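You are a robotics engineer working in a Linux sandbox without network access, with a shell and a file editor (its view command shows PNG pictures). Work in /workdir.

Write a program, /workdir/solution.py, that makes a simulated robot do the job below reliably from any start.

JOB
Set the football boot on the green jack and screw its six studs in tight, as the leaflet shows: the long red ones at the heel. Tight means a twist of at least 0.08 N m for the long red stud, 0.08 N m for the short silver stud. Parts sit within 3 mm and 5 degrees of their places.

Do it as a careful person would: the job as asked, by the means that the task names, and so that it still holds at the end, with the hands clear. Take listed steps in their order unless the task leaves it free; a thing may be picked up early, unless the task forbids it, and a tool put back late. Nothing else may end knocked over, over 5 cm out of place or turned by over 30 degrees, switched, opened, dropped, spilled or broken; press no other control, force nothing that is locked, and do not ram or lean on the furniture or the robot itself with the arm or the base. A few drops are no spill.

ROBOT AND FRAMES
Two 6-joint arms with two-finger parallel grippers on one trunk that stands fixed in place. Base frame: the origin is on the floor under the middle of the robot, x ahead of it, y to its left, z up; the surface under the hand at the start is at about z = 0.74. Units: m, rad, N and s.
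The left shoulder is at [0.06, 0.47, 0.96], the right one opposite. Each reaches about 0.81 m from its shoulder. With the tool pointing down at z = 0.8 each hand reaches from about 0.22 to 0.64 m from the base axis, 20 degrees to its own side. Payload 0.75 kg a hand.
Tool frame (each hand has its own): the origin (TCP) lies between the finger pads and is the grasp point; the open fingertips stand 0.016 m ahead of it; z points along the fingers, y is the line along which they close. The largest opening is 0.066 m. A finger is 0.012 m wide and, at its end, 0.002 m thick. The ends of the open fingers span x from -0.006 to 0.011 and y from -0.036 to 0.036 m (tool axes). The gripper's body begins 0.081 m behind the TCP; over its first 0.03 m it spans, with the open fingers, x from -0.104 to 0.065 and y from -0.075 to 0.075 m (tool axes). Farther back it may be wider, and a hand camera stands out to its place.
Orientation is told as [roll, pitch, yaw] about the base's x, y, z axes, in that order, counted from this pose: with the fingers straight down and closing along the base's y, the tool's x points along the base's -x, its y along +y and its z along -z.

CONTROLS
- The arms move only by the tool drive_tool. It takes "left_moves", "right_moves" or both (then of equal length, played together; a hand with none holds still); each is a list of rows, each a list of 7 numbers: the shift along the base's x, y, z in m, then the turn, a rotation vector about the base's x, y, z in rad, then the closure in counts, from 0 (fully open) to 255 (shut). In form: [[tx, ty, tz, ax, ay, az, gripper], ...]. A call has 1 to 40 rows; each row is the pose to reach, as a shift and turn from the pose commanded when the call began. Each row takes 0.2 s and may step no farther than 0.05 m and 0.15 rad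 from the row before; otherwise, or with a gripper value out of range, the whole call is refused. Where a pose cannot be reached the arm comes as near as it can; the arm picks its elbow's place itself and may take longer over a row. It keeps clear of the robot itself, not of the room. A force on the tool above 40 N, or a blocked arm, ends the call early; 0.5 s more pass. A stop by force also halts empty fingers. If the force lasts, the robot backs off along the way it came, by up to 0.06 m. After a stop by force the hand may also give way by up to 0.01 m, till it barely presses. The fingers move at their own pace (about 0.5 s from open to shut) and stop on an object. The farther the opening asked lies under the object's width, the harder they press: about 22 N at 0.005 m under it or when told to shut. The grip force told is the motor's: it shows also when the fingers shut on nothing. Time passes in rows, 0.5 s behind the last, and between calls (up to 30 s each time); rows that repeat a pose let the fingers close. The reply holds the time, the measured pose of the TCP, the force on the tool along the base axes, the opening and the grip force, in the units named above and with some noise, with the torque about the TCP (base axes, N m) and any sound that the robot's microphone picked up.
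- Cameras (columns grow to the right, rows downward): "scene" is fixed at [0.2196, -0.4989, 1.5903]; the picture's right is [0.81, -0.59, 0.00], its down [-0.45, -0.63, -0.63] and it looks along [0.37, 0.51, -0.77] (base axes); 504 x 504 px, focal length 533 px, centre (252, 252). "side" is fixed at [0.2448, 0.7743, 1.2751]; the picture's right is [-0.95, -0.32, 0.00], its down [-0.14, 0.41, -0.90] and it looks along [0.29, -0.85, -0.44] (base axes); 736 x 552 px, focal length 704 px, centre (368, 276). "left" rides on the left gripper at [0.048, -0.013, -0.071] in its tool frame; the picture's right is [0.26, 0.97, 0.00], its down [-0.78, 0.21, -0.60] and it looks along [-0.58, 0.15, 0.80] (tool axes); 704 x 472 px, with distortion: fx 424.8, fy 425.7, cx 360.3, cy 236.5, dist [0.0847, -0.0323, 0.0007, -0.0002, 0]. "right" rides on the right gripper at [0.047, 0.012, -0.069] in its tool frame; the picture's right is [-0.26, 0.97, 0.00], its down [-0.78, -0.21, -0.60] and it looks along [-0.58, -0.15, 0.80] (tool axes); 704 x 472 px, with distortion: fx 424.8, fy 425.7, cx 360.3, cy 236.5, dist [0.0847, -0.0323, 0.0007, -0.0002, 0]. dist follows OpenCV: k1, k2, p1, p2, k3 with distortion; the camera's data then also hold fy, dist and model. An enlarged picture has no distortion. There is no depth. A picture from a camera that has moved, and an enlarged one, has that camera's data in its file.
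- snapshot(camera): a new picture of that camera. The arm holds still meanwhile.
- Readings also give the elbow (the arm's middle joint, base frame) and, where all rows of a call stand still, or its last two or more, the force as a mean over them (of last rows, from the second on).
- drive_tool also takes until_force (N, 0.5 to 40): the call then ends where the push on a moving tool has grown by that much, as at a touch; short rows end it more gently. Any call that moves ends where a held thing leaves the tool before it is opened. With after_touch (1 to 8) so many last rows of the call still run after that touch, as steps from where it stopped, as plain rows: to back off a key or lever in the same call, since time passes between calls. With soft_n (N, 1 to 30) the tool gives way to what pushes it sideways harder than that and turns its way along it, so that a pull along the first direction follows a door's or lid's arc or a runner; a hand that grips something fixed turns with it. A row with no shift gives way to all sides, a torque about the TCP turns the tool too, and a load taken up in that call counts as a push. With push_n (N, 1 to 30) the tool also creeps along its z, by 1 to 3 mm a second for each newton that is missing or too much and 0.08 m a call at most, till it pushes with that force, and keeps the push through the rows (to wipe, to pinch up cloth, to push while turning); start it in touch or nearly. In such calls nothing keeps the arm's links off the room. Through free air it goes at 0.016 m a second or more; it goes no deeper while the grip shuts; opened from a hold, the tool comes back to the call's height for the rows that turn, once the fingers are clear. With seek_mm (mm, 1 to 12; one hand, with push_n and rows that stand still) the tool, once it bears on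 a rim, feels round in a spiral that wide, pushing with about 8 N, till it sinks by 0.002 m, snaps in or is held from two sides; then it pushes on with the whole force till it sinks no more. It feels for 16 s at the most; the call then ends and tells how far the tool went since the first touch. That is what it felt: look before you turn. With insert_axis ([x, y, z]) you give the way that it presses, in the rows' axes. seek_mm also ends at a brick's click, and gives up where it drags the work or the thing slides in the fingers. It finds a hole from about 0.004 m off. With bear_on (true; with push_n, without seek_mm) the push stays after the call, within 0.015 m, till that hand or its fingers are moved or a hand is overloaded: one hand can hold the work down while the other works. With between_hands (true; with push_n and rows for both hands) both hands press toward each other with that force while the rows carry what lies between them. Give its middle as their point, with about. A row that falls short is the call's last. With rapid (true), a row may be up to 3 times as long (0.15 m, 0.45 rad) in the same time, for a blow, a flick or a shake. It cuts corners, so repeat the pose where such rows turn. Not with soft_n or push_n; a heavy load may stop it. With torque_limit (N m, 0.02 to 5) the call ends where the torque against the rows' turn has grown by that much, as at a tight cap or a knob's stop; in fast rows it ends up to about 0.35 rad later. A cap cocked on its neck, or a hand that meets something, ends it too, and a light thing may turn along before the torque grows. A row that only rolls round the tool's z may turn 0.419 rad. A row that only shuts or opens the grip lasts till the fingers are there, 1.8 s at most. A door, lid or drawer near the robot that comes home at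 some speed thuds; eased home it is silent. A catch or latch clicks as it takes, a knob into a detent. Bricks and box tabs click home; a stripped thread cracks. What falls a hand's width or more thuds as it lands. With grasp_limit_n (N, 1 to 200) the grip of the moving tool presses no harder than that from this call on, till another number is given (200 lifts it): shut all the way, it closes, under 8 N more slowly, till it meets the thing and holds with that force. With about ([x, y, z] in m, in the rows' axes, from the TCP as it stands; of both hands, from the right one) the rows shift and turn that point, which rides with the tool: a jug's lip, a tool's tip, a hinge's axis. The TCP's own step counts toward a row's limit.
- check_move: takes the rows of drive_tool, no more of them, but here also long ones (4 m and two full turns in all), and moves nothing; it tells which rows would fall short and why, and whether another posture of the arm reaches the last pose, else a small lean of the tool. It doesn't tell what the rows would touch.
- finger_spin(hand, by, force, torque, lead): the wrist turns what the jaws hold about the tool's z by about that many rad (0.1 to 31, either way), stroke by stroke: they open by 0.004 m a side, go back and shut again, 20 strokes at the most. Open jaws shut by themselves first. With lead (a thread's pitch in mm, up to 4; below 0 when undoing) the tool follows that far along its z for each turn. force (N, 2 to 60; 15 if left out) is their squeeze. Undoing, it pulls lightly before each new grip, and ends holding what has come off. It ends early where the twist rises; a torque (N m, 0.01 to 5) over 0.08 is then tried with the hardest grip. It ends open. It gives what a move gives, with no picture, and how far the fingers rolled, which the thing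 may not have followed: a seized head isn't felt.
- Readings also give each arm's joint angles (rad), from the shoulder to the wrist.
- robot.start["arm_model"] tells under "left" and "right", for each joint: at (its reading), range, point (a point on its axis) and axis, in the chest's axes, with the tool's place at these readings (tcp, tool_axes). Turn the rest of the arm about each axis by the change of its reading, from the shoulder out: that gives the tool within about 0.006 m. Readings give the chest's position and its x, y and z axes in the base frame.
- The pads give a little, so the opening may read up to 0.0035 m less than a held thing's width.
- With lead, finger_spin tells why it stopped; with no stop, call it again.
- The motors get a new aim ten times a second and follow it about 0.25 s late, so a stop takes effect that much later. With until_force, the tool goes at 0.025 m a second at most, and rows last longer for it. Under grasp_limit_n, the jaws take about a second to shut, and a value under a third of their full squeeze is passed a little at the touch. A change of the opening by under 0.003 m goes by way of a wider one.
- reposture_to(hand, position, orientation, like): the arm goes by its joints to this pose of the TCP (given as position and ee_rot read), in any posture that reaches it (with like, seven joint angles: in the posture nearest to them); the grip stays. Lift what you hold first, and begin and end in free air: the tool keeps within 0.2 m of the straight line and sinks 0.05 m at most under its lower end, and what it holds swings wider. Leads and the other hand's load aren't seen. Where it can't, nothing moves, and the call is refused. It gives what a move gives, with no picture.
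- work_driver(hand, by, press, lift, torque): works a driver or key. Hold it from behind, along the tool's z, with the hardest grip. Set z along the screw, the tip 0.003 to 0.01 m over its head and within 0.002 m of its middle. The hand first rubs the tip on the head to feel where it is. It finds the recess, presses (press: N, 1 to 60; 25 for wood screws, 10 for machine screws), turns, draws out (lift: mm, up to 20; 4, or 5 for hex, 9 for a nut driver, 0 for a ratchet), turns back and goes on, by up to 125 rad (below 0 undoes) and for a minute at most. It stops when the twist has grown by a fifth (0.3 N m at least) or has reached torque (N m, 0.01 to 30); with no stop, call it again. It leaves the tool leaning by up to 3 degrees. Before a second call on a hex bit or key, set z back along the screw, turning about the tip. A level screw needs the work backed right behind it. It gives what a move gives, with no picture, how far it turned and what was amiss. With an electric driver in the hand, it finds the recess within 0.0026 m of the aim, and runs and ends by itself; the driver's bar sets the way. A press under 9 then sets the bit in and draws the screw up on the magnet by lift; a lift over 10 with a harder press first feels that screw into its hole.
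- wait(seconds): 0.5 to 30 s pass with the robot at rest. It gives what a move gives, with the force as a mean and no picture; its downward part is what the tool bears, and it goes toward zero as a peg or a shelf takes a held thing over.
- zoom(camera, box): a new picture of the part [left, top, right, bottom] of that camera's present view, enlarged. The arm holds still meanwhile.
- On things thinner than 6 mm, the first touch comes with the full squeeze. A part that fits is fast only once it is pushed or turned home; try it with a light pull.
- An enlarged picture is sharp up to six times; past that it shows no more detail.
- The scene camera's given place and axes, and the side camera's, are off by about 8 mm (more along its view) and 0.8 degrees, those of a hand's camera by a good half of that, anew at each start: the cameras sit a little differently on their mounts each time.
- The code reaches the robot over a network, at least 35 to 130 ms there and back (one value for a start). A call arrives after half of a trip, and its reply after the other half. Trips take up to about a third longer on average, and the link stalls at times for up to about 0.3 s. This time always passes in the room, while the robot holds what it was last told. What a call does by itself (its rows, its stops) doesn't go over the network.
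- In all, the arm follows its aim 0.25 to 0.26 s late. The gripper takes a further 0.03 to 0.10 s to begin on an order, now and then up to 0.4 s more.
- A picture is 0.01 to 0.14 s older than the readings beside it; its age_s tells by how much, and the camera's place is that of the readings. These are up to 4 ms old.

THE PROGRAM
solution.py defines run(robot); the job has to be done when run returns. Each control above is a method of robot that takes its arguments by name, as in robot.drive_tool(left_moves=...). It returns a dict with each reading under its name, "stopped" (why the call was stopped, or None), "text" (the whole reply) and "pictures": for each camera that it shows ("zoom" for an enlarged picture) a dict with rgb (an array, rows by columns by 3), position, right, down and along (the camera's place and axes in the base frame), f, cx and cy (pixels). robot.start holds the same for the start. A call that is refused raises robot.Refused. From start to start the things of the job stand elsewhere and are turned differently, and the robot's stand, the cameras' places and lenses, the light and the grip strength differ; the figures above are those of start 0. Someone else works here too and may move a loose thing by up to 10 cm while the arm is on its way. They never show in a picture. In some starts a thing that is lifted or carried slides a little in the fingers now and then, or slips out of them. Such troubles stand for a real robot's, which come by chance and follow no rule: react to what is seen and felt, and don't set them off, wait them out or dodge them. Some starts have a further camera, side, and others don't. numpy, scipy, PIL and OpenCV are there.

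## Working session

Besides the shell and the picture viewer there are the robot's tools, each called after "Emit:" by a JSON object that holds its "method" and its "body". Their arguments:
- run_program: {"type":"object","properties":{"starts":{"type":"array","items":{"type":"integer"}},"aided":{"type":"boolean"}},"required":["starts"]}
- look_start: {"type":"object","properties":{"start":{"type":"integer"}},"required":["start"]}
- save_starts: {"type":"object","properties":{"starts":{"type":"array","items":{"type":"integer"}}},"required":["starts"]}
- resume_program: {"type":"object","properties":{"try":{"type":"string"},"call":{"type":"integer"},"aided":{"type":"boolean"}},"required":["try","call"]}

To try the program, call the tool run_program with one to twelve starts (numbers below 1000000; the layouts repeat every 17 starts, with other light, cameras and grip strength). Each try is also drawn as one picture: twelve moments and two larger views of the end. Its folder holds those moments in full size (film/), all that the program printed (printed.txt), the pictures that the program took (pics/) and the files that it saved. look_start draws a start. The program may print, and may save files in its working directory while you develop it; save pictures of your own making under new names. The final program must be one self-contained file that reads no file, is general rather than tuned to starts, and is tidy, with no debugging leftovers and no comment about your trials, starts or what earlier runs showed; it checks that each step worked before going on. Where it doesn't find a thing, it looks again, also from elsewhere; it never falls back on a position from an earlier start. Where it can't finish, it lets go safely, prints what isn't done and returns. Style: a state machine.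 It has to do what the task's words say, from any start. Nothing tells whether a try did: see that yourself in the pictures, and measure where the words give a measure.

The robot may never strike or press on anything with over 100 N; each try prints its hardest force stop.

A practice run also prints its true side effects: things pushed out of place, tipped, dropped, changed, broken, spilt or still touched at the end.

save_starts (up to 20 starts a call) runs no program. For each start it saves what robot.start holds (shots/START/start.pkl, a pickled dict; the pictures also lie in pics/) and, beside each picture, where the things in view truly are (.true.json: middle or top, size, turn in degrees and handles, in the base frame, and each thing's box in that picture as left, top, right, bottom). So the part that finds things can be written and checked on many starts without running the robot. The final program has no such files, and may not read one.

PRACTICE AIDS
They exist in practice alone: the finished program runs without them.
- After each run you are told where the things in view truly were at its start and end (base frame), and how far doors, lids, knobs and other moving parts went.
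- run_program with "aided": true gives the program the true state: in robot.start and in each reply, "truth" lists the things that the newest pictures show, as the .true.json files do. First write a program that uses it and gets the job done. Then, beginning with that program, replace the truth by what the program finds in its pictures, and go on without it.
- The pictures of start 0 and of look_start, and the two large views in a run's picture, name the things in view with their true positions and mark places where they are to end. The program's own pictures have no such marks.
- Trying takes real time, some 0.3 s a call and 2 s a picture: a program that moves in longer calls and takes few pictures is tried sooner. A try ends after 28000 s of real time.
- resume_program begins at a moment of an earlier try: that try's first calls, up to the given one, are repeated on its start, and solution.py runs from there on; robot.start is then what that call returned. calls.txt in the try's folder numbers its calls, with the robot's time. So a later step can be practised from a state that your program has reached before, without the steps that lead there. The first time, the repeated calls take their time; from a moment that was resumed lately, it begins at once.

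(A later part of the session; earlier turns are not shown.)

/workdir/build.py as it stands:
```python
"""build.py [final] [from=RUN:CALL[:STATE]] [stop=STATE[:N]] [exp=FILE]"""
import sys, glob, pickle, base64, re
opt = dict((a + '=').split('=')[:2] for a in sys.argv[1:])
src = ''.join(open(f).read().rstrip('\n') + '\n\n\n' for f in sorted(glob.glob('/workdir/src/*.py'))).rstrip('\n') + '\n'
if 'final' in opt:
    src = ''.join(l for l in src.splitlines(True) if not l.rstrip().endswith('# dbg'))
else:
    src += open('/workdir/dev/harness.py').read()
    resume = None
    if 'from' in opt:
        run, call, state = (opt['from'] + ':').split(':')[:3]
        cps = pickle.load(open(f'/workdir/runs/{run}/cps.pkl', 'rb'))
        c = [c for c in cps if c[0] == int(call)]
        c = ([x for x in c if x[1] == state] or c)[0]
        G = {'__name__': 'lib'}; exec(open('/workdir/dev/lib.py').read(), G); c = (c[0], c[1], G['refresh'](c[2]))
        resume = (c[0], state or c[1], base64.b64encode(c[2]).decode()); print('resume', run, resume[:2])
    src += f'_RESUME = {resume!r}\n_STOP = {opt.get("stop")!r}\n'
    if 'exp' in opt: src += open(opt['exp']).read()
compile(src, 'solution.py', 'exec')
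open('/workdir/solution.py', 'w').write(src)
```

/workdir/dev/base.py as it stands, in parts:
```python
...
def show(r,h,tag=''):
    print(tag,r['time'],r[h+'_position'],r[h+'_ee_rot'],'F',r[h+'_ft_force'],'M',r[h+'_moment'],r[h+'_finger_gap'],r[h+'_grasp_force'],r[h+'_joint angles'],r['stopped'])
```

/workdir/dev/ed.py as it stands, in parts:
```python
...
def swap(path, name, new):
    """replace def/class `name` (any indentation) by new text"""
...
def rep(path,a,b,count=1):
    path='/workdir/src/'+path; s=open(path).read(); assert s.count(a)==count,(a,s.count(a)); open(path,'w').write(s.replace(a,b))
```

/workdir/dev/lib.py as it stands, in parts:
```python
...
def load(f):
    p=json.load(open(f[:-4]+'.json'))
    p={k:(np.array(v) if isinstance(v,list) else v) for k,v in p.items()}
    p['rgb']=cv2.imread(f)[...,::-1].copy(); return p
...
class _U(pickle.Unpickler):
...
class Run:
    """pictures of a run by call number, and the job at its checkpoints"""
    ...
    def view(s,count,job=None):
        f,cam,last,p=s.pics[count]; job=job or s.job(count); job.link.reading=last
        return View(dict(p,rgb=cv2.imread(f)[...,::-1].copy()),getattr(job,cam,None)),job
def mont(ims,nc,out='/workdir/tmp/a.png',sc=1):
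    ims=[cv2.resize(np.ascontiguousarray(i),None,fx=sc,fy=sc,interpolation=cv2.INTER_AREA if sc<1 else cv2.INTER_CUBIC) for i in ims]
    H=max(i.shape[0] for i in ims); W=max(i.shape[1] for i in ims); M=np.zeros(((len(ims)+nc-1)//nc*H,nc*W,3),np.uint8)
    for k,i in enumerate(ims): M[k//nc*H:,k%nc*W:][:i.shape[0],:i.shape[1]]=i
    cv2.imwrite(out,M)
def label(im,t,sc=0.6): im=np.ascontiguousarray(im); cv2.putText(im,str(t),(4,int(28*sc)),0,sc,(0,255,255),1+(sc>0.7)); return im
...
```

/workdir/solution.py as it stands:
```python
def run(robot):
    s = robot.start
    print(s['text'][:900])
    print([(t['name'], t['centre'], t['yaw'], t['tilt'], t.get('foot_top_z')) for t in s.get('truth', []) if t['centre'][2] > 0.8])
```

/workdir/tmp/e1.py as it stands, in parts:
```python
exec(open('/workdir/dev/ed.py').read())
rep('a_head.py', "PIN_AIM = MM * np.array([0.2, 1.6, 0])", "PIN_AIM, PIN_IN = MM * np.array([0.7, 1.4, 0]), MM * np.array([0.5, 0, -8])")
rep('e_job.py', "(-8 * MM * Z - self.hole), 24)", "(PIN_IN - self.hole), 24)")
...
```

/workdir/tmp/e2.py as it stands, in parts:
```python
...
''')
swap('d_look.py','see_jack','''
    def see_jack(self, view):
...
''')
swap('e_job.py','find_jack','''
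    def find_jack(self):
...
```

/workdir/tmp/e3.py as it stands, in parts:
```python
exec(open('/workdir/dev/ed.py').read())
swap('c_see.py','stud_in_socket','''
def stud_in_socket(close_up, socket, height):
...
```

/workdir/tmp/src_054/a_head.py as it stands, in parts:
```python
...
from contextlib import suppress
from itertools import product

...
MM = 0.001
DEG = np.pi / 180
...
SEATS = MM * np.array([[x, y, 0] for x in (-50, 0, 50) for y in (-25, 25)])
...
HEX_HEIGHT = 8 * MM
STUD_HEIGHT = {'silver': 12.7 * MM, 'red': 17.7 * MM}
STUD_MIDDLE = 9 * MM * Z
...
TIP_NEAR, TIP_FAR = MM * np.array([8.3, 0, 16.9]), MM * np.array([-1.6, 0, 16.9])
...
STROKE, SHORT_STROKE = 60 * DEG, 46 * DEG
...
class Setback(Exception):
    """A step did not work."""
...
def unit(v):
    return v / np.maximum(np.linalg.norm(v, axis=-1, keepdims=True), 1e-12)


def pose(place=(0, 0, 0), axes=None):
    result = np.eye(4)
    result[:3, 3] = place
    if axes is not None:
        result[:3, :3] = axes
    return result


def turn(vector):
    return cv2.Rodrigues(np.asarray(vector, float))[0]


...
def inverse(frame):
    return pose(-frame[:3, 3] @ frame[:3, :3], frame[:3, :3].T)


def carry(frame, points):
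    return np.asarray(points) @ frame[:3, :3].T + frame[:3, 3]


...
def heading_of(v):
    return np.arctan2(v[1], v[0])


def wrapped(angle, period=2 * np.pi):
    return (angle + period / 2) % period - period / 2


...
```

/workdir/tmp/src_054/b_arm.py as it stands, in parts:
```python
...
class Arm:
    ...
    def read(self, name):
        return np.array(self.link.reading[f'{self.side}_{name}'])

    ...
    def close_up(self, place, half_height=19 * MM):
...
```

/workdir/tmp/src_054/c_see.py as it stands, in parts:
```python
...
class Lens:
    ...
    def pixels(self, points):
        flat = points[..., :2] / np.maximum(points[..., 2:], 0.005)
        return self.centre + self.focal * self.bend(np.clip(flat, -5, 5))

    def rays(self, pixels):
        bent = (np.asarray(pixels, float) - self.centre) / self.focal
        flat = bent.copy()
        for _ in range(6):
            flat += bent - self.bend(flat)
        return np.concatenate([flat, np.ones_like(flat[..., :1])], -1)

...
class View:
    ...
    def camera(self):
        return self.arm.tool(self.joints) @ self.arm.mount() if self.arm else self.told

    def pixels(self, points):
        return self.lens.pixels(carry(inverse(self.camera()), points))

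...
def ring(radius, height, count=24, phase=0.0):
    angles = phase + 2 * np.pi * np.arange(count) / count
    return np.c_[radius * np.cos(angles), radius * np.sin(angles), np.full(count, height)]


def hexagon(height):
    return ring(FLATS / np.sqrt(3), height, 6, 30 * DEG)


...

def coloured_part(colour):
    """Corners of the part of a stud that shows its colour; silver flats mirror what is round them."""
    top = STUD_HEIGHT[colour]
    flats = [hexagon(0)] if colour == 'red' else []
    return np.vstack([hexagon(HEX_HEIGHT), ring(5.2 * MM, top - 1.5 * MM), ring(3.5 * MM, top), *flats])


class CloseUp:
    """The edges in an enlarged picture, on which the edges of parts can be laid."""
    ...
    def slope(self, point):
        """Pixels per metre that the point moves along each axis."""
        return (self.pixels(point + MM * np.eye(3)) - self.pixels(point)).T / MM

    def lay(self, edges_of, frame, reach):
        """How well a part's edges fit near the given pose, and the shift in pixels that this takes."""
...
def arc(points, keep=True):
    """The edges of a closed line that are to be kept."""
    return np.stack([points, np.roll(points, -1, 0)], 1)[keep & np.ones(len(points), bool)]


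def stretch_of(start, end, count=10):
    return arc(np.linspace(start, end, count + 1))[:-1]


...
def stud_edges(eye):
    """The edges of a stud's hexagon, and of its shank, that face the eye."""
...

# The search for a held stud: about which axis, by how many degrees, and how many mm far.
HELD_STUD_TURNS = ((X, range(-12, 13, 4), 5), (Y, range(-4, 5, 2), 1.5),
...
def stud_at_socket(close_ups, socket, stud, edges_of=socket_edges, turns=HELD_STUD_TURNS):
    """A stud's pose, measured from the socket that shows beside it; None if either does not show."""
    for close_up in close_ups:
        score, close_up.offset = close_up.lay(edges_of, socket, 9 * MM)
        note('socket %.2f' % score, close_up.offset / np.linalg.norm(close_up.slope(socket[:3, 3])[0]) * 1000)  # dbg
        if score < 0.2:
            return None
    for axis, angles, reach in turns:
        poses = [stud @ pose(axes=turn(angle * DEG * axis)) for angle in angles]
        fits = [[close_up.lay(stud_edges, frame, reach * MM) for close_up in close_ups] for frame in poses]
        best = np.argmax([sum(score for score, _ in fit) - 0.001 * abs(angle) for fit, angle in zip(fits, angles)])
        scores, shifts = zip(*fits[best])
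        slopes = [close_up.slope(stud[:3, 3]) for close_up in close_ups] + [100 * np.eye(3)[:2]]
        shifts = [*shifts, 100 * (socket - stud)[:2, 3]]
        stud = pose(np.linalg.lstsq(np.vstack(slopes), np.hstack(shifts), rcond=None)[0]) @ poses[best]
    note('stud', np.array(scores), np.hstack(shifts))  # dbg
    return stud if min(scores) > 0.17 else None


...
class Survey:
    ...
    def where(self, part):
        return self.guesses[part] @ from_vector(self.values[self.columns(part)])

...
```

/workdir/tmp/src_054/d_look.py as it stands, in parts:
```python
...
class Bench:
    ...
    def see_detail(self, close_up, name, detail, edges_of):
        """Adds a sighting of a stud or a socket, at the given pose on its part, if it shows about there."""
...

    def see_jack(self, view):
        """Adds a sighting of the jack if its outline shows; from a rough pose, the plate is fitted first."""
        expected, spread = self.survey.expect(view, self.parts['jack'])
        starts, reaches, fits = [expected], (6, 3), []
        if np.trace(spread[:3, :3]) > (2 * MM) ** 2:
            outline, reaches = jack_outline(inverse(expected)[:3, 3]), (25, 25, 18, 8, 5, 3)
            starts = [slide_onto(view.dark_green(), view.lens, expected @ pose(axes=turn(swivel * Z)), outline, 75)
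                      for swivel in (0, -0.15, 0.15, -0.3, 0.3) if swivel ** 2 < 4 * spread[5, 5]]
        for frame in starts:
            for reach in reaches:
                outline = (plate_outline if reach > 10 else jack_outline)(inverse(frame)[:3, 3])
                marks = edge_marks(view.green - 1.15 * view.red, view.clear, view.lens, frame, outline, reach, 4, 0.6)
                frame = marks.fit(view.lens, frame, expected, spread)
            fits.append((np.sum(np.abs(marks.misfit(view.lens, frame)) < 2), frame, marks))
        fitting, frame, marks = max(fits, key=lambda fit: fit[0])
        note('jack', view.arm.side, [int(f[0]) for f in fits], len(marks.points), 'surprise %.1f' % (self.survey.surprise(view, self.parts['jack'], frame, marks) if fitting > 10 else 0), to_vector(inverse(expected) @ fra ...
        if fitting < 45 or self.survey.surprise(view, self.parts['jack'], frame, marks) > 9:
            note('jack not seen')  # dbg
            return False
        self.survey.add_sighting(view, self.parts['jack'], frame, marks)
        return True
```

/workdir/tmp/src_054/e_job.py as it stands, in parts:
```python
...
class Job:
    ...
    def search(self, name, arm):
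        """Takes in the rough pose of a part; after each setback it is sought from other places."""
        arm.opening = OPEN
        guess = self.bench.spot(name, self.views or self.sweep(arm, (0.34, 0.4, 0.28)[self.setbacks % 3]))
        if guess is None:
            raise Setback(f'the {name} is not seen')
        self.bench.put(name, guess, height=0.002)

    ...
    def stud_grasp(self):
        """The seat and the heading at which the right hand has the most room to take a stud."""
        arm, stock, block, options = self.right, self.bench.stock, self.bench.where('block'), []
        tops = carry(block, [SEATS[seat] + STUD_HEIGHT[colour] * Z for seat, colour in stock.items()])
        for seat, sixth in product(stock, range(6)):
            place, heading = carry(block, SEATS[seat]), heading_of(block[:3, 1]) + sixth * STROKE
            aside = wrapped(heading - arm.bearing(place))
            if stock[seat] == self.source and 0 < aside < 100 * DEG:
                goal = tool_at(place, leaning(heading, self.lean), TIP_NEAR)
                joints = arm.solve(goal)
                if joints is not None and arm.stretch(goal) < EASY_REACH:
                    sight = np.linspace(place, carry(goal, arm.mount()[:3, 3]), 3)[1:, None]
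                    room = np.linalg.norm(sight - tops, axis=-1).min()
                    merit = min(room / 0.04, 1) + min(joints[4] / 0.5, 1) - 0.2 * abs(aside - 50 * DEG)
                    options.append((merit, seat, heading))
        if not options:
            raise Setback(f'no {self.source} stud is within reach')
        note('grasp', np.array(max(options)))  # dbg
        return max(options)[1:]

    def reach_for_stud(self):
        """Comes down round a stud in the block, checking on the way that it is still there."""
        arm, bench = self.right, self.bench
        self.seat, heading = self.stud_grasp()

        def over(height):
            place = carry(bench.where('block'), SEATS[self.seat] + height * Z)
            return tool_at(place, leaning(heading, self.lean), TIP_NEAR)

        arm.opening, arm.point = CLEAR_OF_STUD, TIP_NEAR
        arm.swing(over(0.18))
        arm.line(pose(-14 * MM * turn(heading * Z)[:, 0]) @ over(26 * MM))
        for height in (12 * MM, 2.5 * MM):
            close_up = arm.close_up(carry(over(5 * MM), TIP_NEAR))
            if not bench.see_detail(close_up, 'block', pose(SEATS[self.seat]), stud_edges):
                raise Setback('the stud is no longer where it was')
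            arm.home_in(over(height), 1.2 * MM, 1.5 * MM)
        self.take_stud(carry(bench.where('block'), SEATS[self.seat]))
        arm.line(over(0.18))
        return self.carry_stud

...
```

Emit:
{"method": "resume_program", "body": {"try": "054_start1737", "call": 243, "aided": true}}

```text
start 1737: the program ran to its end; ended at 512 s after 0 calls; force stops 0; side effects: boot stud is still touched; picture: runs/056_start1737/film.png
truly, at the start (base frame, m): football boot middle [0.534, 0.265, 0.816], turned -147.0 degrees; long red stud middle [0.44, -0.292, 0.767], turned -111.0 degrees; long red stud middle [0.522, -0.216, 0.767], turned -111.0 degrees; short silver stud middle [0.475, -0.198, 0.764], turned -111.0 degrees; short silver stud middle [0.458, -0.245, 0.764], turned -111.0 degrees; short silver stud middle [0.504, -0.263, 0.764], turned -111.0 degrees; short silver stud middle [0.487, -0.31, 0.764], turned -111.0 degrees; stud block middle [0.481, -0.254, 0.75], turned -111.0 degrees; carrying board middle [0.534, 0.265, 0.787], turned -147.0 degrees
truly, at the end (base frame, m): football boot middle [0.56, -0.02, 0.844], turned 179.0 degrees; long red stud middle [0.439, -0.291, 0.767], turned -112.0 degrees; long red stud middle [0.522, -0.216, 0.767], turned -112.0 degrees; short silver stud middle [0.475, -0.198, 0.764], turned -111.0 degrees; short silver stud middle [0.457, -0.245, 0.764], turned -111.0 degrees; short silver stud middle [0.504, -0.263, 0.764], turned -112.0 degrees; short silver stud middle [0.587, -0.047, 0.901], turned 116.0 degrees; leaflet middle [0.78, 0.072, 0.873], turned -92.0 degrees; stud block middle [0.48, -0.254, 0.75], turned -111.0 degrees; carrying board middle [0.534, 0.265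, 0.787], turned -147.0 degrees
time: 511.8
left_position: [0.2989, 0.364, 1.0318]
left_ee_rot: [0.007, -0.009, -0.009]
left_ft_force: [-0.1, 0.1, 0.4]
left_mean force: [-0.13, -0.12, 0.06]
left_moment: [0.0, 0.0, 0.01]
left_finger_gap: 0.0661
left_grasp_force: 0.0
left_joint angles: [0.424, -0.321, 0.0, 1.997, -0.01, 1.459, 0.415]
left_elbow: [0.0252, 0.486, 1.2629]
right_position: [0.5814, -0.0523, 0.9184]
right_ee_rot: [0.087, -0.73, 0.309]
right_ft_force: [-7.3, -7.4, -0.1]
right_mean force: [-6.95, -6.53, 0.37]
right_moment: [0.09, -0.11, 0.13]
right_finger_gap: 0.0152
right_grasp_force: 21.0
right_joint angles: [0.733, 0.75, 0.0, 1.063, -0.328, 0.644, 0.583]
right_elbow: [0.244, -0.3039, 1.1389]
right joints allow a turn about the tool's z of: [2.443, -3.665]
chest position: [-0.0001, 0.0, 0.96]
chest axes: [[1.0, 0.0, 0.0], [0.0, 1.0, 0.0], [0.0, 0.0, 1.0]]
[('football boot', [0.56, -0.02, 0.844], 179.0, 1, [0.789, 0.898]), ('short silver stud', [0.587, -0.047, 0.901], 116.0, 1, [0.893, 0.91]), ('leaflet', [0.78, 0.072, 0.873], -92.0, 0, [0.74, 1.005])]
```

```bash
cd /workdir; for s in 1792 1885; do tail -32 runs/054_start$s/calls.txt | awk '{printf "%s:%.1f%s ", $1, $2-p, substr($4,1,1); p=$2}'; echo; done; ls runs/054_start1700/pics/*.png | wc -l; grep -nE "snap|zoom" runs/054_start1700/calls.txt | awk '{printf "%s%s ", $1, substr($4,1,1)}' | sed -E 's/[0-9]+://g'; cat > dev/showf.py <<'EOF'
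"""showf.py RUN ncols scale a-b ...: pictures of a final-build run by call number -> tmp/a.png"""
exec(open('/workdir/dev/lib.py').read())
d='/workdir/runs/'+sys.argv[1]; sc=float(sys.argv[3])
calls=[int(l.split()[0]) for l in open(d+'/calls.txt') if 'snapshot' in l or 'zoom' in l]
files=sorted(glob.glob(d+'/pics/*.png'),key=lambda f:int(os.path.basename(f).split('_')[0]))[-len(calls):]
sel=[]
for a in sys.argv[4:]:
    lo,hi=(a+'-'+a).split('-')[:2]; sel+=[(c,f) for c,f in zip(calls,files) if int(lo)<=c<=int(hi)]
def fit(i): k=sc*472/i.shape[0]; return cv2.resize(i,None,fx=k,fy=k,interpolation=cv2.INTER_AREA)
mont([label(fit(cv2.imread(f)),f'{c} {os.path.basename(f)[:-4]}',0.5) for c,f in sel],int(sys.argv[2]))
EOF
python dev/showf.py 054_start1700 4 0.5 105-175
```

```text
1201:2770.5d 1202:1.8d 1203:1.7d 1204:1.8d 1205:1.2d 1206:3.8d 1207:1.1d 1208:1.8d 1209:1.8d 1210:1.8d 1211:1.8d 1212:1.1d 1213:3.8d 1214:3.2d 1215:3.0d 1216:1.2d 1217:1.8d 1218:1.8d 1219:2.0d 1220:1.8d 1221:1.1d 1222:1.6d 1223:3.0d 1224:3.0d 1225:2.0d 1226:1.1d 1227:0.1z 1228:2.5d 1229:4.8d 1230:4.6d 1231:0.1s 1232:4.9d 
1179:2899.4d 1180:3.9d 1181:1.3d 1182:1.8d 1183:1.9d 1184:1.9d 1185:1.8d 1186:1.7d 1187:3.9d 1188:1.2d 1189:1.9d 1190:1.8d 1191:1.9d 1192:1.9d 1193:1.6d 1194:4.1d 1195:1.3d 1196:1.8d 1197:1.9d 1198:1.8d 1199:1.9d 1200:1.3d 1201:1.6d 1202:3.1d 1203:2.3d 1204:1.6d 1205:0.2z 1206:2.6d 1207:4.9d 1208:4.7d 1209:0.2s 1210:4.9d 
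88
4s 6s 8s 10s 12s 14s 17s 19s 22s 24s 26s 28s 30s 32s 34s 36s 47s 48s 50s 54s 56s 58s 64s 66s 69s 71s 74s 76s 81s 82s 87s 89s 91s 97s 99s 102s 104s 106s 108s 110s 112s 114s 117z 122z 129s 132s 135z 142z 147s 150s 153z 157z 162s 165s 168z 172z 177s 180s 183z 187z 192s 195s 198z 200z 205s 208s 210s 212s 214s 216s 218s 221z 227z 232s 235s 238z 245z 250s 253s 256z 261s 264s 267z 271z 
```

View /workdir/tmp/a.png

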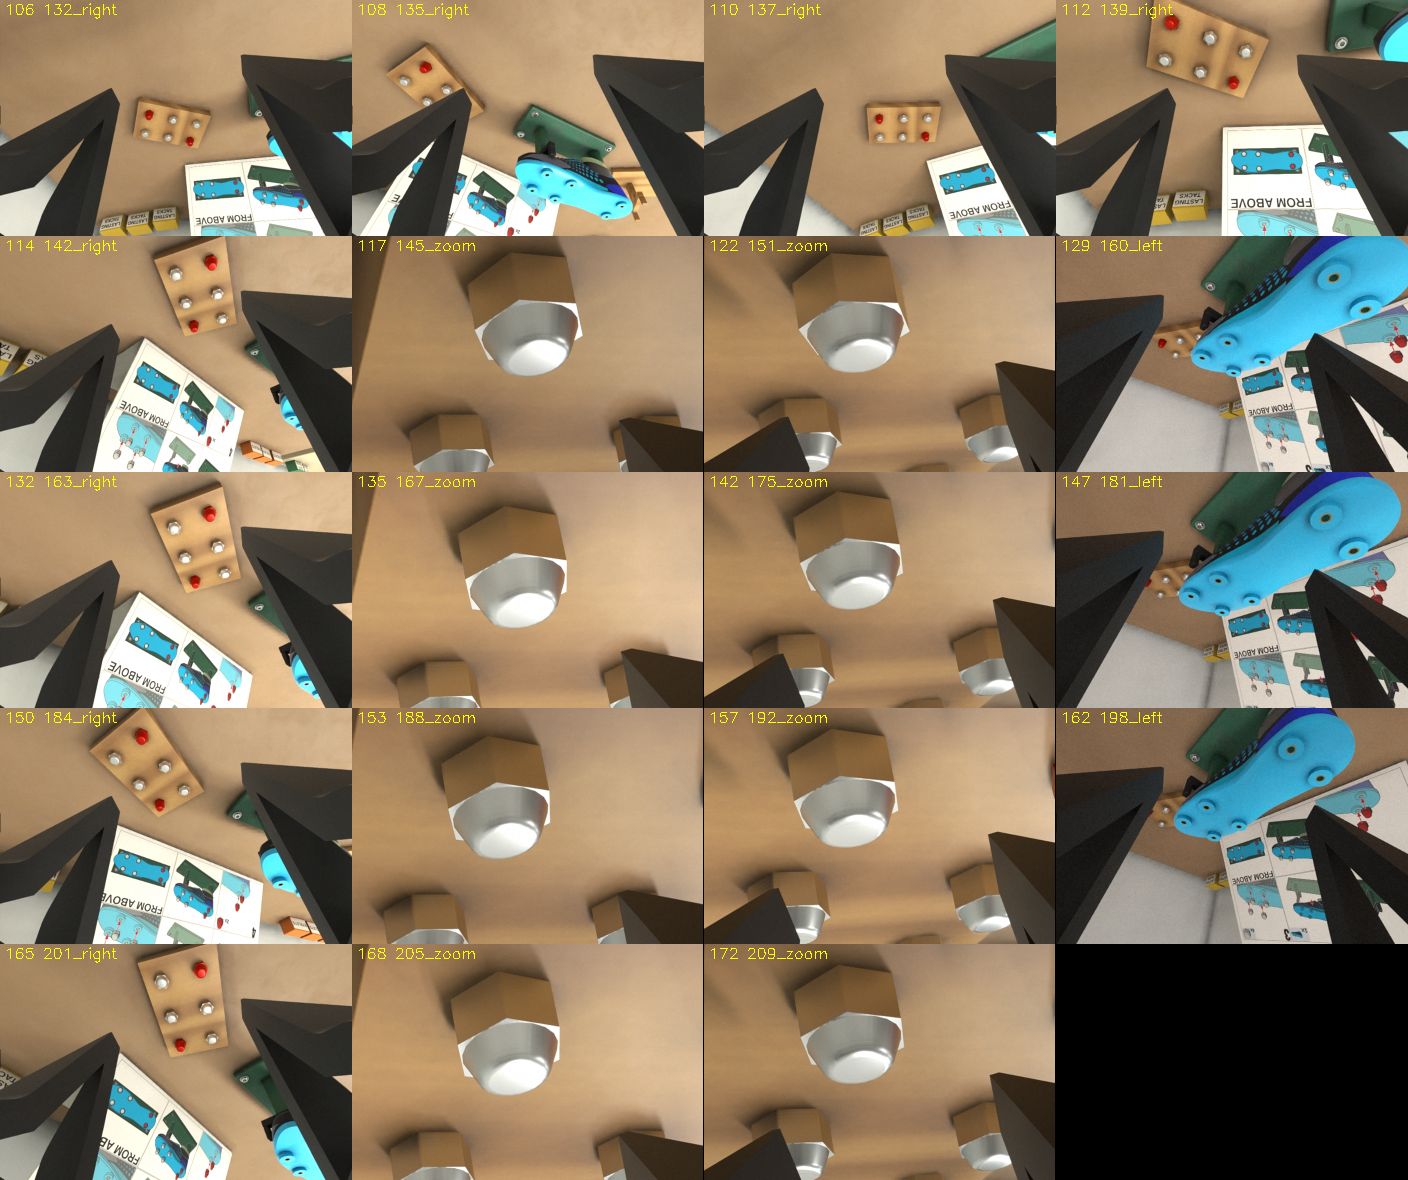

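```bash
cd /workdir; python build.py stop=find_block:4
```

```text
(no output)
```

Emit:
{"method": "run_program", "body": {"starts": [1700], "aided": true}}

```text
start 1700: the program ran to its end; ended at 282 s after 130 calls; force stops 0; side effects: none; picture: runs/057_start1700/film.png
truly, at the start (base frame, m): football boot middle [0.568, 0.277, 0.816], turned -147.0 degrees; long red stud middle [0.53, -0.338, 0.767], turned -119.0 degrees; long red stud middle [0.622, -0.274, 0.767], turned -119.0 degrees; short silver stud middle [0.579, -0.25, 0.764], turned -119.0 degrees; short silver stud middle [0.554, -0.294, 0.764], turned -119.0 degrees; short silver stud middle [0.598, -0.318, 0.764], turned -119.0 degrees; short silver stud middle [0.574, -0.362, 0.764], turned -119.0 degrees; stud block middle [0.576, -0.306, 0.75], turned -119.0 degrees
truly, at the end (base frame, m): football boot middle [0.56, -0.019, 0.844], turned -180.0 degrees; long red stud middle [0.527, -0.331, 0.767], turned -120.0 degrees; long red stud middle [0.622, -0.27, 0.767], turned -120.0 degrees; short silver stud middle [0.579, -0.246, 0.764], turned -121.0 degrees; short silver stud middle [0.554, -0.289, 0.764], turned -121.0 degrees; short silver stud middle [0.596, -0.312, 0.764], turned -123.0 degrees; short silver stud middle [0.57, -0.355, 0.764], turned -115.0 degrees; stud block middle [0.575, -0.301, 0.75], turned -121.0 degrees; carrying board middle [0.568, 0.277, 0.787], turned -147.0 degrees
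reach_for_stud: the stud is no longer where it was
reach_for_stud: the fingers are not on the flats of a stud
reach_for_stud: the stud is no longer where it was
```

```bash
cd /workdir && sed -n '/= plan_studs/,$p' runs/057_start1700/notes.txt | grep -Ev "nudge|\[\(|s \[\]|roll|recover|inspect|begin" | sed -E 's/ +/ /g' | cut -c1-150; cat > tmp/d1.py <<'EOF'
import glob,re,numpy as np
S={}
for d in sorted(glob.glob('/workdir/runs/04[67]_*')+glob.glob('/workdir/runs/052_*')):
    col=None
    for l in open(d+'/notes.txt'):
        m=re.search(r'face right (silver|red)',l)
        if m: col=m.group(1)
        m=re.search(r'detail block right score ([\d.]+) surprise ([\d.]+) \[\s*(\S+)\s+(\S+?)\s*\]',l)
        if m: S.setdefault(col,[]).append([float(x) for x in m.groups()])
for c,v in S.items():
    v=np.array(v); print(c,len(v),'score',np.percentile(v[:,0],[0,1,5,25,50,90]).round(2),'surprise',np.percentile(v[:,1],[50,90,99,100]),'shift',np.percentile(np.hypot(v[:,2],v[:,3]),[50,90,99,100]).round(1))
EOF
python tmp/d1.py
```

```text
68 124s ===== plan_studs
68 124s face right silver 2 heading 69 lean 42 stroke 60
68 124s ===== find_block
74 135s spot block 6 [ 0.56 -0.31 0.76 -0. -0. -2.08]
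76 138s sight block right 12 surprise 0.8 misfit 0.43 [-6.44 -2.63 0.92 0.12 0.27 -2.13]
78 141s sight block right 12 surprise 4.9 misfit 0.59 [-2.83 -0.19 1.39 0.07 1.09 -6.02]
78 141s ===== reach_for_stud
78 141s grasp [1.9 5. 1.58]
81 149s detail block right score 0.28 surprise 9.8 [4.89 6.6 ]
81 149s SETBACK the stud is no longer where it was
87 171s face right silver 2 heading 69 lean 42 stroke 60
87 171s ===== find_block
89 174s sight block right 12 surprise 1.2 misfit 0.53 [-0.9 -0.8 -0.76 -0.19 0.55 -1.18]
89 174s ===== reach_for_stud
89 174s grasp [1.9 5. 1.58]
92 181s detail block right score 0.31 surprise 7.7 [4.52 6.54]
93 185s arrived [-7.38 -3.52 -2.14] allowance [-5.9 -2.82 -1.71]
94 188s arrived [-1.83 1.91 0.48] allowance [-6.82 -1.86 -1.47]
95 192s arrived [-2.25 1.85 0.16] allowance [-7.94 -0.94 -1.39]
96 195s arrived [-0.24 -0.74 -0.95] allowance [-8.06 -1.31 -1.87]
97 195s detail block right score 0.29 surprise 1.5 [ 0.39 -0.54]
98 198s arrived [-0.13 0.66 1.19] allowance [-8.17 -0.78 -0.92]
99 200s SETBACK the fingers are not on the flats of a stud
105 222s face right silver 2 heading 69 lean 42 stroke 60
105 222s ===== find_block
107 224s block does not fit [ 6.02 0.09 0.23 0.16 6.28 -0.44 -2.3 0.58 0.31 0.16 -3.99 -0.15]
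113 235s spot block 6 [ 0.56 -0.3 0.76 -0. -0. -2.11]
115 238s sight block right 12 surprise 3.9 misfit 2.48 [-5.36 5.68 -4.62 -1.05 0.55 -8.62]
117 244s sight block right 12 surprise 8.5 misfit 1.59 [-4.91 -6.73 -0.49 3.1 0.05 1.12]
117 244s ===== reach_for_stud
117 244s grasp [1.91 5. 1.54]
120 249s detail block right score 0.24 surprise 0.8 [0.47 0.16]
121 253s arrived [ 4.52 -3.91 1.68] allowance [-4.55 -3.91 0.42]
122 256s arrived [ 2.03 0.9 -0.58] allowance [-3.53 -3.46 0.13]
123 260s arrived [-0.44 0.96 -1.13] allowance [-3.75 -2.98 -0.43]
124 260s detail block right score 0.21 surprise 1.7 [ 0.47 -0.55]
124 260s SETBACK the stud is no longer where it was
130 282s face right silver 2 heading 69 lean 42 stroke 60
130 282s ===== find_block
silver 272 score [0.24 0.27 0.36 0.42 0.44 0.47] surprise [0.6   1.2   4.029 5.5  ] shift [0.3 0.8 1.5 2.4]
red 149 score [0.15 0.16 0.18 0.4  0.43 0.47] surprise [0.5  1.9  8.76 9.4 ] shift [0.3 0.9 3.4 3.6]
```

```bash
cd /workdir; cat > tmp/f1.py <<'EOF'
exec(open('/workdir/dev/lib.py').read())
ims=[]
for s in (1810,1829,400016):
    d=f'/workdir/runs/054_start{s}'; L=[l.split() for l in open(d+'/calls.txt')]
    P=[(int(l[0]),l[3]) for l in L if l[3] in('snapshot','zoom')]
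    files=sorted(glob.glob(d+'/pics/*.png'),key=lambda f:int(os.path.basename(f).split('_')[0]))[-len(P):]
    for i in range(1,len(P)-1):
        if P[i][1]=='zoom' and P[i-1]==(P[i][0]-1,'zoom') and P[i+1][1]=='snapshot' and P[i+1][0]-P[i][0]<9:
            print(s,P[i-4:i+3])
            ims+=[label(cv2.resize(cv2.imread(files[k]),(704,472))[::-1,::-1],f'{s} {P[k][0]}',1) for k in (i-1,i)]
mont(ims,4,sc=0.5)
EOF
python tmp/f1.py; cat > tmp/d2.py <<'EOF'
import glob,re,numpy as np
A=[];B=[];C=[]
for d in sorted(glob.glob('/workdir/runs/04[67]_*')+glob.glob('/workdir/runs/052_*')):
    L=open(d+'/notes.txt').read().splitlines()
    for i,l in enumerate(L):
        m=re.search(r's stud \[(.*?)\]',l)
        if m:
            v=[float(x) for x in m.group(1).split()]; so=[float(x.split()[3]) for x in L[i-len(v):i]]
            (A if len(v)==2 else B).append((min(v),min(so)))
for n,v in (('pair',A),('single',B)): print(n,len(v),'stud',np.percentile(np.array(v)[:,0],[0,1,5,25,50]).round(2),'socket',np.percentile(np.array(v)[:,1],[0,1,5,25,50]).round(2))
EOF
python tmp/d2.py
```

```text
1810 [(87, 'zoom'), (97, 'zoom'), (98, 'zoom'), (102, 'zoom'), (103, 'zoom'), (109, 'snapshot'), (116, 'zoom')]
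1829 [(451, 'zoom'), (461, 'zoom'), (462, 'zoom'), (466, 'zoom'), (467, 'zoom'), (473, 'snapshot'), (480, 'zoom')]
400016 [(436, 'zoom'), (446, 'zoom'), (447, 'zoom'), (450, 'zoom'), (451, 'zoom'), (457, 'snapshot'), (464, 'zoom')]
pair 497 stud [0.12 0.19 0.21 0.24 0.26] socket [0.28 0.34 0.38 0.43 0.47]
single 1075 stud [0.12 0.25 0.34 0.4  0.43] socket [0.26 0.32 0.4  0.47 0.49]
```

View /workdir/tmp/a.png

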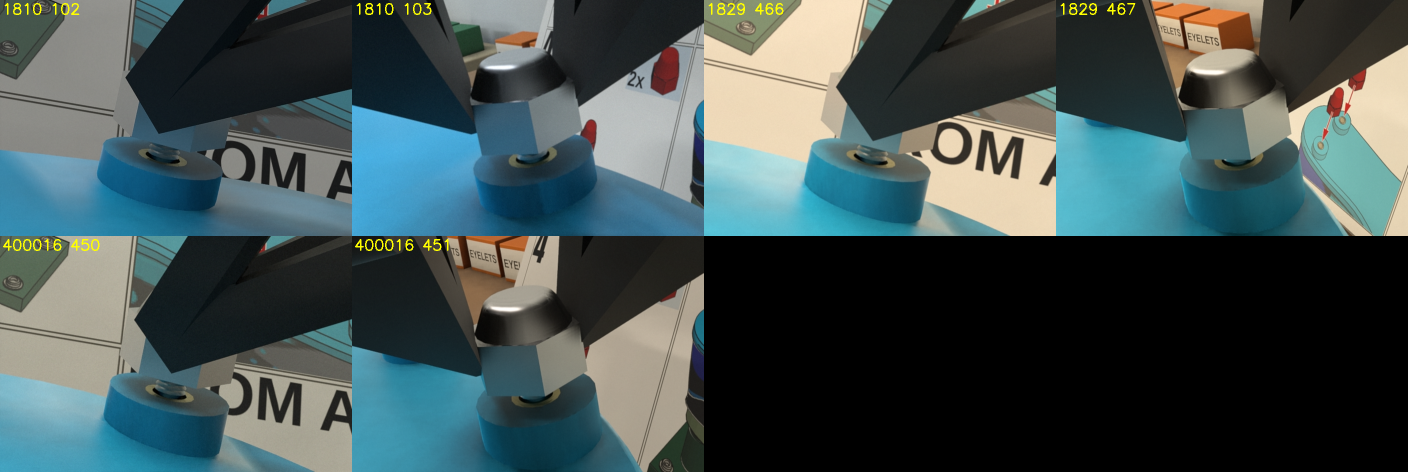

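```bash
cd /workdir && cat > tmp/b1.py <<'EOF'
exec(open('/workdir/dev/lib.py').read())
import re
def note(*a): pass
def cases(d):
    R=Run(os.path.basename(d)); seat=None
    for l in open(d+'/notes.txt'):
        m=re.search(r' grasp \[\s*\S+\s+(\d)',l)
        if m: seat=int(m.group(1))
        if 'detail block' in l:
            c=int(l.split()[0]); cp=[x for x in R.cps if x[0]<c][-1]; J=_U(io.BytesIO(zlib.decompress(cp[2]))).load()[0]
            yield c,J.source,CloseUp(R.view(c,J)[0]),J.bench.where('block')@pose(SEATS[seat])
def dome(eye,prof):
    pts=np.vstack([ring(r*MM,z*MM,36) for r,z in prof]); 
    across=unit(np.cross(Z,eye)); rays=pts-eye; flat=rays@np.array([across,unit(np.cross(eye,across))]).T/(rays@unit(eye))[:,None]
    hull=pts[cv2.convexHull(flat.astype(np.float32),returnPoints=False)[:,0]]
    return np.vstack([stretch_of(a,b,int(np.linalg.norm(b-a)/MM)+1) for a,b in arc(hull) if max(a[2],b[2])>prof[0][1]*MM+1e-5])
if __name__=='__main__':
    from scipy.optimize import minimize
    C=[x for n in ('052_start68','052_start84','052_start99') for x in cases('/workdir/runs/'+n)]
    ims=[]
    for col,p0 in (('silver',[7.5,5.6,11.7,4.3,12.7]),('red',[7.5,5.2,16.5,4,17.7])):
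        S=[]
        for c,k,cu,f in C:
            if k==col:
                s,sh=cu.lay(stud_edges,f,4*MM)
                if s>0.38: cu.offset=sh; S.append((cu,f))
        P=lambda p:[(p[0],8),(p[1],p[2]),(p[3],p[4])]
        def sc(p): return -np.mean([cu.lay(lambda e:dome(e,P(p)),f,0.0001)[0] for cu,f in S[:10]])
        best=min((minimize(sc,np.array(p0)+np.random.default_rng(i).normal(0,0.25,5),method='Powell',options=dict(maxfev=250,direc=np.eye(5)*0.1)) for i in range(4)),key=lambda r:r.fun)
        print(col,len(S),sc(p0),best.fun,best.x)
        for cu,f in S[:6:2]:
            im=cu.view.rgb.astype(np.uint8)[...,::-1].copy(); e=carry(inverse(f),cu.camera[:3,3])
            for q in cu.pixels(carry(f,np.vstack([dome(e,P(best.x)),stud_edges(e)]))).mean(1): cv2.circle(im,tuple(q.astype(int).tolist()),1,(0,255,0),-1)
            ims.append(im[::-1,::-1][40:,130:560])
    mont(ims,3,sc=0.85)
EOF
OMP_NUM_THREADS=1 python tmp/b1.py
```

```text
silver 24 -0.17508624203155151 -0.5025255900686207 [ 7.7   5.81 12.08  4.42 13.07]
red 12 -0.30937859754203423 -0.558422798480167 [ 7.74  5.64 16.88  4.36 17.9 ]
```

View /workdir/tmp/a.png

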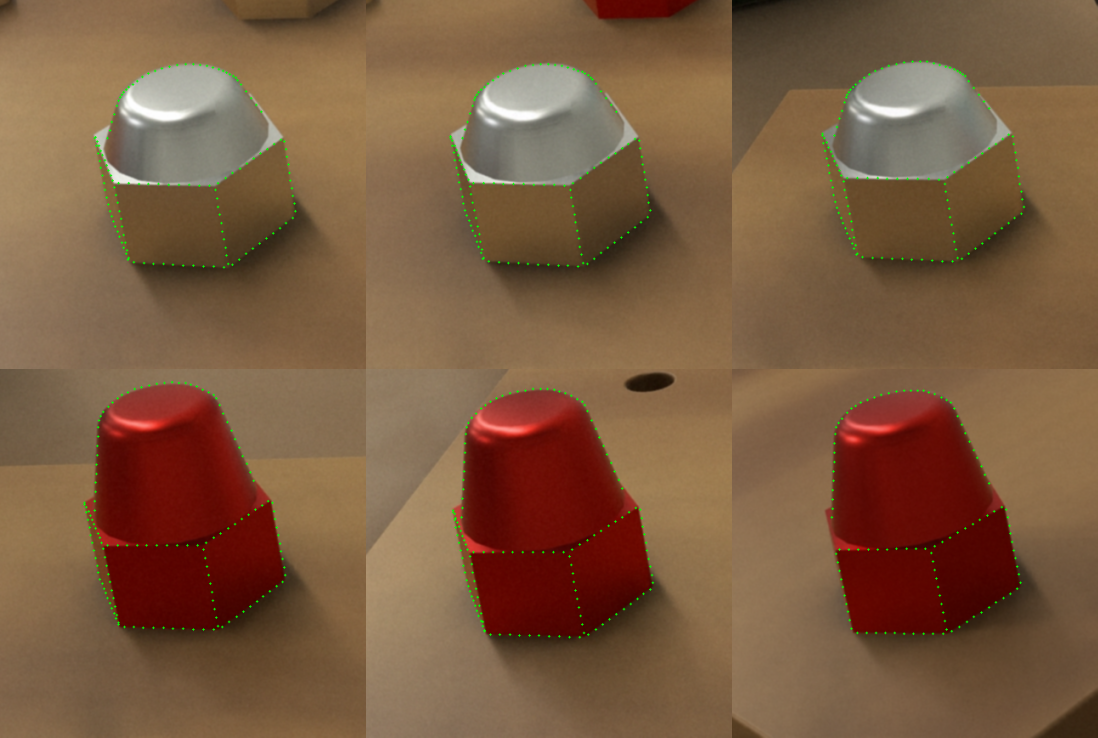

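```bash
cd /workdir && cat > tmp/e4.py <<'EOF'
exec(open('/workdir/dev/ed.py').read())
rep('a_head.py',"{'silver': 12.7 * MM, 'red': 17.7 * MM}","{'silver': 13 * MM, 'red': 18 * MM}")
rep('a_head.py',"from itertools import product","from functools import partial\nfrom itertools import product")
swap('c_see.py','coloured_part','''
def dome(colour):
    top = STUD_HEIGHT[colour]
    return np.vstack([ring(7.7 * MM, HEX_HEIGHT, 36), ring(5.7 * MM, top - MM, 36), ring(4.4 * MM, top, 36)])


def coloured_part(colour):
    """Corners of the part of a stud that shows its colour; silver flats mirror what is round them."""
    flats = [hexagon(0)] if colour == 'red' else []
    return np.vstack([hexagon(HEX_HEIGHT), dome(colour), *flats])
''')
rep('c_see.py','''# The search for a held stud''','''def whole_stud_edges(colour, eye):
    """The edges of a stud that stands free: those of its hexagon and the outline of its dome."""
    points, across = dome(colour), unit(np.cross(Z, eye))
    rays = (eye - points) @ np.array([across, np.cross(unit(eye), across), unit(eye)]).T
    hull = cv2.convexHull((rays[:, :2] / rays[:, 2:]).astype(np.float32), returnPoints=False).ravel()
    return np.vstack([stud_edges(eye)] + [stretch_of(start, end, int(np.linalg.norm(end - start) / MM) + 1)
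                                          for start, end in arc(points[hull]) if max(start[2], end[2]) > HEX_HEIGHT])


# The search for a held stud''')
rep('c_see.py',"return stud if min(scores) > 0.17 else None","return stud if min(scores) > 0.14 and np.mean(scores) > 0.18 else None")
rep('d_look.py','''    def see_jack(self, view):''','''    def see_stud(self, close_up, seat):
        """Adds a sighting of the stud in a seat of the block; gives its pose, or None if it does not show."""
        edges_of = partial(whole_stud_edges, self.stock[seat])
        stud = max((pose(SEATS[seat], turn(angle * DEG * Z)) for angle in range(-30, 30, 6)),
                   key=lambda stud: close_up.lay(edges_of, self.where('block') @ stud, 7 * MM)[0])
        return self.where('block') @ stud if self.see_detail(close_up, 'block', stud, edges_of) else None

    def see_jack(self, view):''')
rep('e_job.py','''            close_up = arm.close_up(carry(over(5 * MM), TIP_NEAR))
            if not bench.see_detail(close_up, 'block', pose(SEATS[self.seat]), stud_edges):
                raise Setback('the stud is no longer where it was')
''','''            stud = bench.see_stud(arm.close_up(carry(over(7 * MM), TIP_NEAR)), self.seat)
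            if stud is None:
                raise Setback('the stud is no longer where it was')
            note('stud turned', wrapped(heading_of(stud[:3, 1]) - heading, STROKE) / DEG)  # dbg
            heading += wrapped(heading_of(stud[:3, 1]) - heading, STROKE)
''')
rep('e_job.py','''        note('grasp', np.array(max(options)))  # dbg
        return max(options)[1:]
''','''        good = sorted((option for option in options if option[0] > max(options)[0] - 0.2), reverse=True)
        note('grasp', np.array(good[self.setbacks % len(good)]), len(good))  # dbg
        return good[self.setbacks % len(good)][1:]
''')
rep('e_job.py','"""The seat and the heading at which the right hand has the most room to take a stud."""','"""A seat and a heading at which the right hand has room to take a stud; after a setback, another."""')
EOF
python tmp/e4.py; cat > tmp/b2.py <<'EOF'
src=open('/workdir/tmp/b1.py').read(); exec(src[:src.index('def dome')])
from multiprocessing import Pool
def surf(cu,edges_of,frame,reach=7*MM):
    ends = cu.pixels(carry(frame, edges_of(carry(inverse(frame), cu.camera[:3, 3])))); along = (ends[:, 1] - ends[:, 0]) @ [1, 1j]
    k=np.linalg.norm(cu.slope(frame[:3, 3])[0]); margin=int(reach*k); padded = np.pad(cu.field, margin); score = np.zeros((2 * margin + 1,) * 2)
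    for (column, row), way in zip(ends.mean(1).astype(int), along.conj() ** 2 / np.abs(along)):
        if 0 <= row < cu.field.shape[0] and 0 <= column < cu.field.shape[1]: score += (way * padded[row:row + len(score), column:column + len(score)]).real
    return score/np.abs(along).sum(),k
def two(S,k):
    b=np.array(np.unravel_index(S.argmax(),S.shape)); g=np.indices(S.shape); far=np.hypot(g[0]-b[0],g[1]-b[1])>2*MM*k
    return S.max(),S[far].max(),*((b[::-1]-len(S)//2)/k*1000)
def one(d):
    out=[]
    for c,col,cu,f in cases(d):
        old=two(*surf(cu,stud_edges,f)); A=list(range(-30,30,6))
        Ss=[surf(cu,partial(whole_stud_edges,col),f@pose(axes=turn(a*DEG*Z))) for a in A]
        out.append((os.path.basename(d),c,col,*old,*two(np.max([s for s,_ in Ss],0),Ss[0][1]),A[np.argmax([s.max() for s,_ in Ss])]))
    return out
with Pool(6) as p: A=sum(p.map(one,sorted(glob.glob('/workdir/runs/04[67]_*')+glob.glob('/workdir/runs/05[27]_*'))),[])
for col in ('silver','red'):
    v=np.array([a[3:] for a in A if a[2]==col]); q=[0,1,5,50]
    print(col,len(v),'old score',np.percentile(v[:,0],q),'margin',np.percentile(v[:,0]-v[:,1],q),'| new',np.percentile(v[:,4],q),'margin',np.percentile(v[:,4]-v[:,5],q),'false max',np.percentile(v[:,5],[50,95,100]),'turn',np.unique(v[:,8],return_counts=True),'bias',np.median(v[:,6:8]-v[:,2:4],0))
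for a in A:
    if a[7]<0.33 or a[7]-a[8]<0.1 or '1700' in a[0]: print(*a[:3],np.array(a[3:]))
EOF
OMP_NUM_THREADS=1 python tmp/b2.py
```

```text
silver 277 old score [0.2  0.24 0.33 0.44] margin [0.04 0.1  0.18 0.24] | new [0.2  0.27 0.34 0.42] margin [0.09 0.15 0.19 0.26] false max [0.16 0.23 0.25] turn (array([-12.,   0.,   6.]), array([  1, 274,   2])) bias [0. 0.]
red 149 old score [0.15 0.16 0.18 0.43] margin [0.1  0.11 0.12 0.27] | new [0.26 0.26 0.29 0.46] margin [0.08 0.12 0.15 0.24] false max [0.21 0.25 0.27] turn (array([0.]), array([149])) bias [0. 0.]
046_start40 1038 red [ 0.29  0.14  1.62 -1.38  0.29  0.21  1.7  -0.97  0.  ]
046_start50 266 silver [0.33 0.12 2.61 0.08 0.33 0.13 2.53 0.08 0.  ]
046_start53 82 silver [ 0.32  0.11 -0.24 -1.13  0.31  0.11 -0.24 -1.05  0.  ]
046_start53 276 silver [ 0.27  0.1  -0.16 -0.89  0.27  0.08 -0.16 -0.81  0.  ]
046_start53 456 silver [ 0.24  0.07  0.16 -0.24  0.28  0.08  0.16 -0.16  0.  ]
047_start315 81 silver [ 0.26  0.11 -0.24 -0.57  0.27  0.1  -0.24 -0.49  0.  ]
047_start315 639 silver [ 0.25  0.11 -0.08 -0.33  0.26  0.1  -0.08 -0.24  0.  ]
047_start315 833 red [ 0.17  0.05  0.   -0.33  0.3   0.13  0.   -0.41  0.  ]
047_start315 844 red [ 0.18  0.06  0.4  -0.08  0.26  0.14  0.24 -0.16  0.  ]
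047_start315 855 red [ 0.19  0.06  0.08 -0.32  0.32  0.14  0.   -0.4   0.  ]
047_start315 866 red [ 0.16  0.05  0.16 -0.32  0.28  0.13  0.08 -0.41  0.  ]
047_start315 877 red [ 0.17  0.06 -0.16 -0.16  0.27  0.14 -0.24 -0.32  0.  ]
047_start315 888 red [ 0.17  0.05  0.   -0.41  0.29  0.13 -0.08 -0.49  0.  ]
047_start315 899 red [ 0.15  0.05 -0.08  0.08  0.26  0.13 -0.24  0.    0.  ]
047_start315 910 red [ 0.18  0.06  0.41 -0.32  0.28  0.15  0.24 -0.41  0.  ]
047_start315 921 red [ 0.22  0.07 -0.16  0.    0.32  0.15 -0.24 -0.16  0.  ]
047_start315 1142 red [0.18 0.05 0.24 0.   0.3  0.15 0.16 0.   0.  ]
047_start315 1153 red [0.18 0.05 0.81 0.49 0.26 0.16 0.73 0.32 0.  ]
047_start69 83 silver [ 0.36  0.17 -0.33 -0.73  0.33  0.13 -0.33 -0.65  0.  ]
057_start1700 81 silver [0.28 0.17 4.89 6.6  0.28 0.12 4.19 5.74 0.  ]
057_start1700 92 silver [0.31 0.18 4.52 6.54 0.28 0.13 3.97 5.77 0.  ]
057_start1700 97 silver [  0.2    0.15   4.66   5.84   0.2    0.11   4.5    5.05 -12.  ]
057_start1700 120 silver [ 0.24  0.19  0.47  0.16  0.3   0.15  0.08 -0.08  6.  ]
057_start1700 124 silver [ 0.21  0.17  0.86 -0.31  0.27  0.13  0.47 -0.7   6.  ]
```

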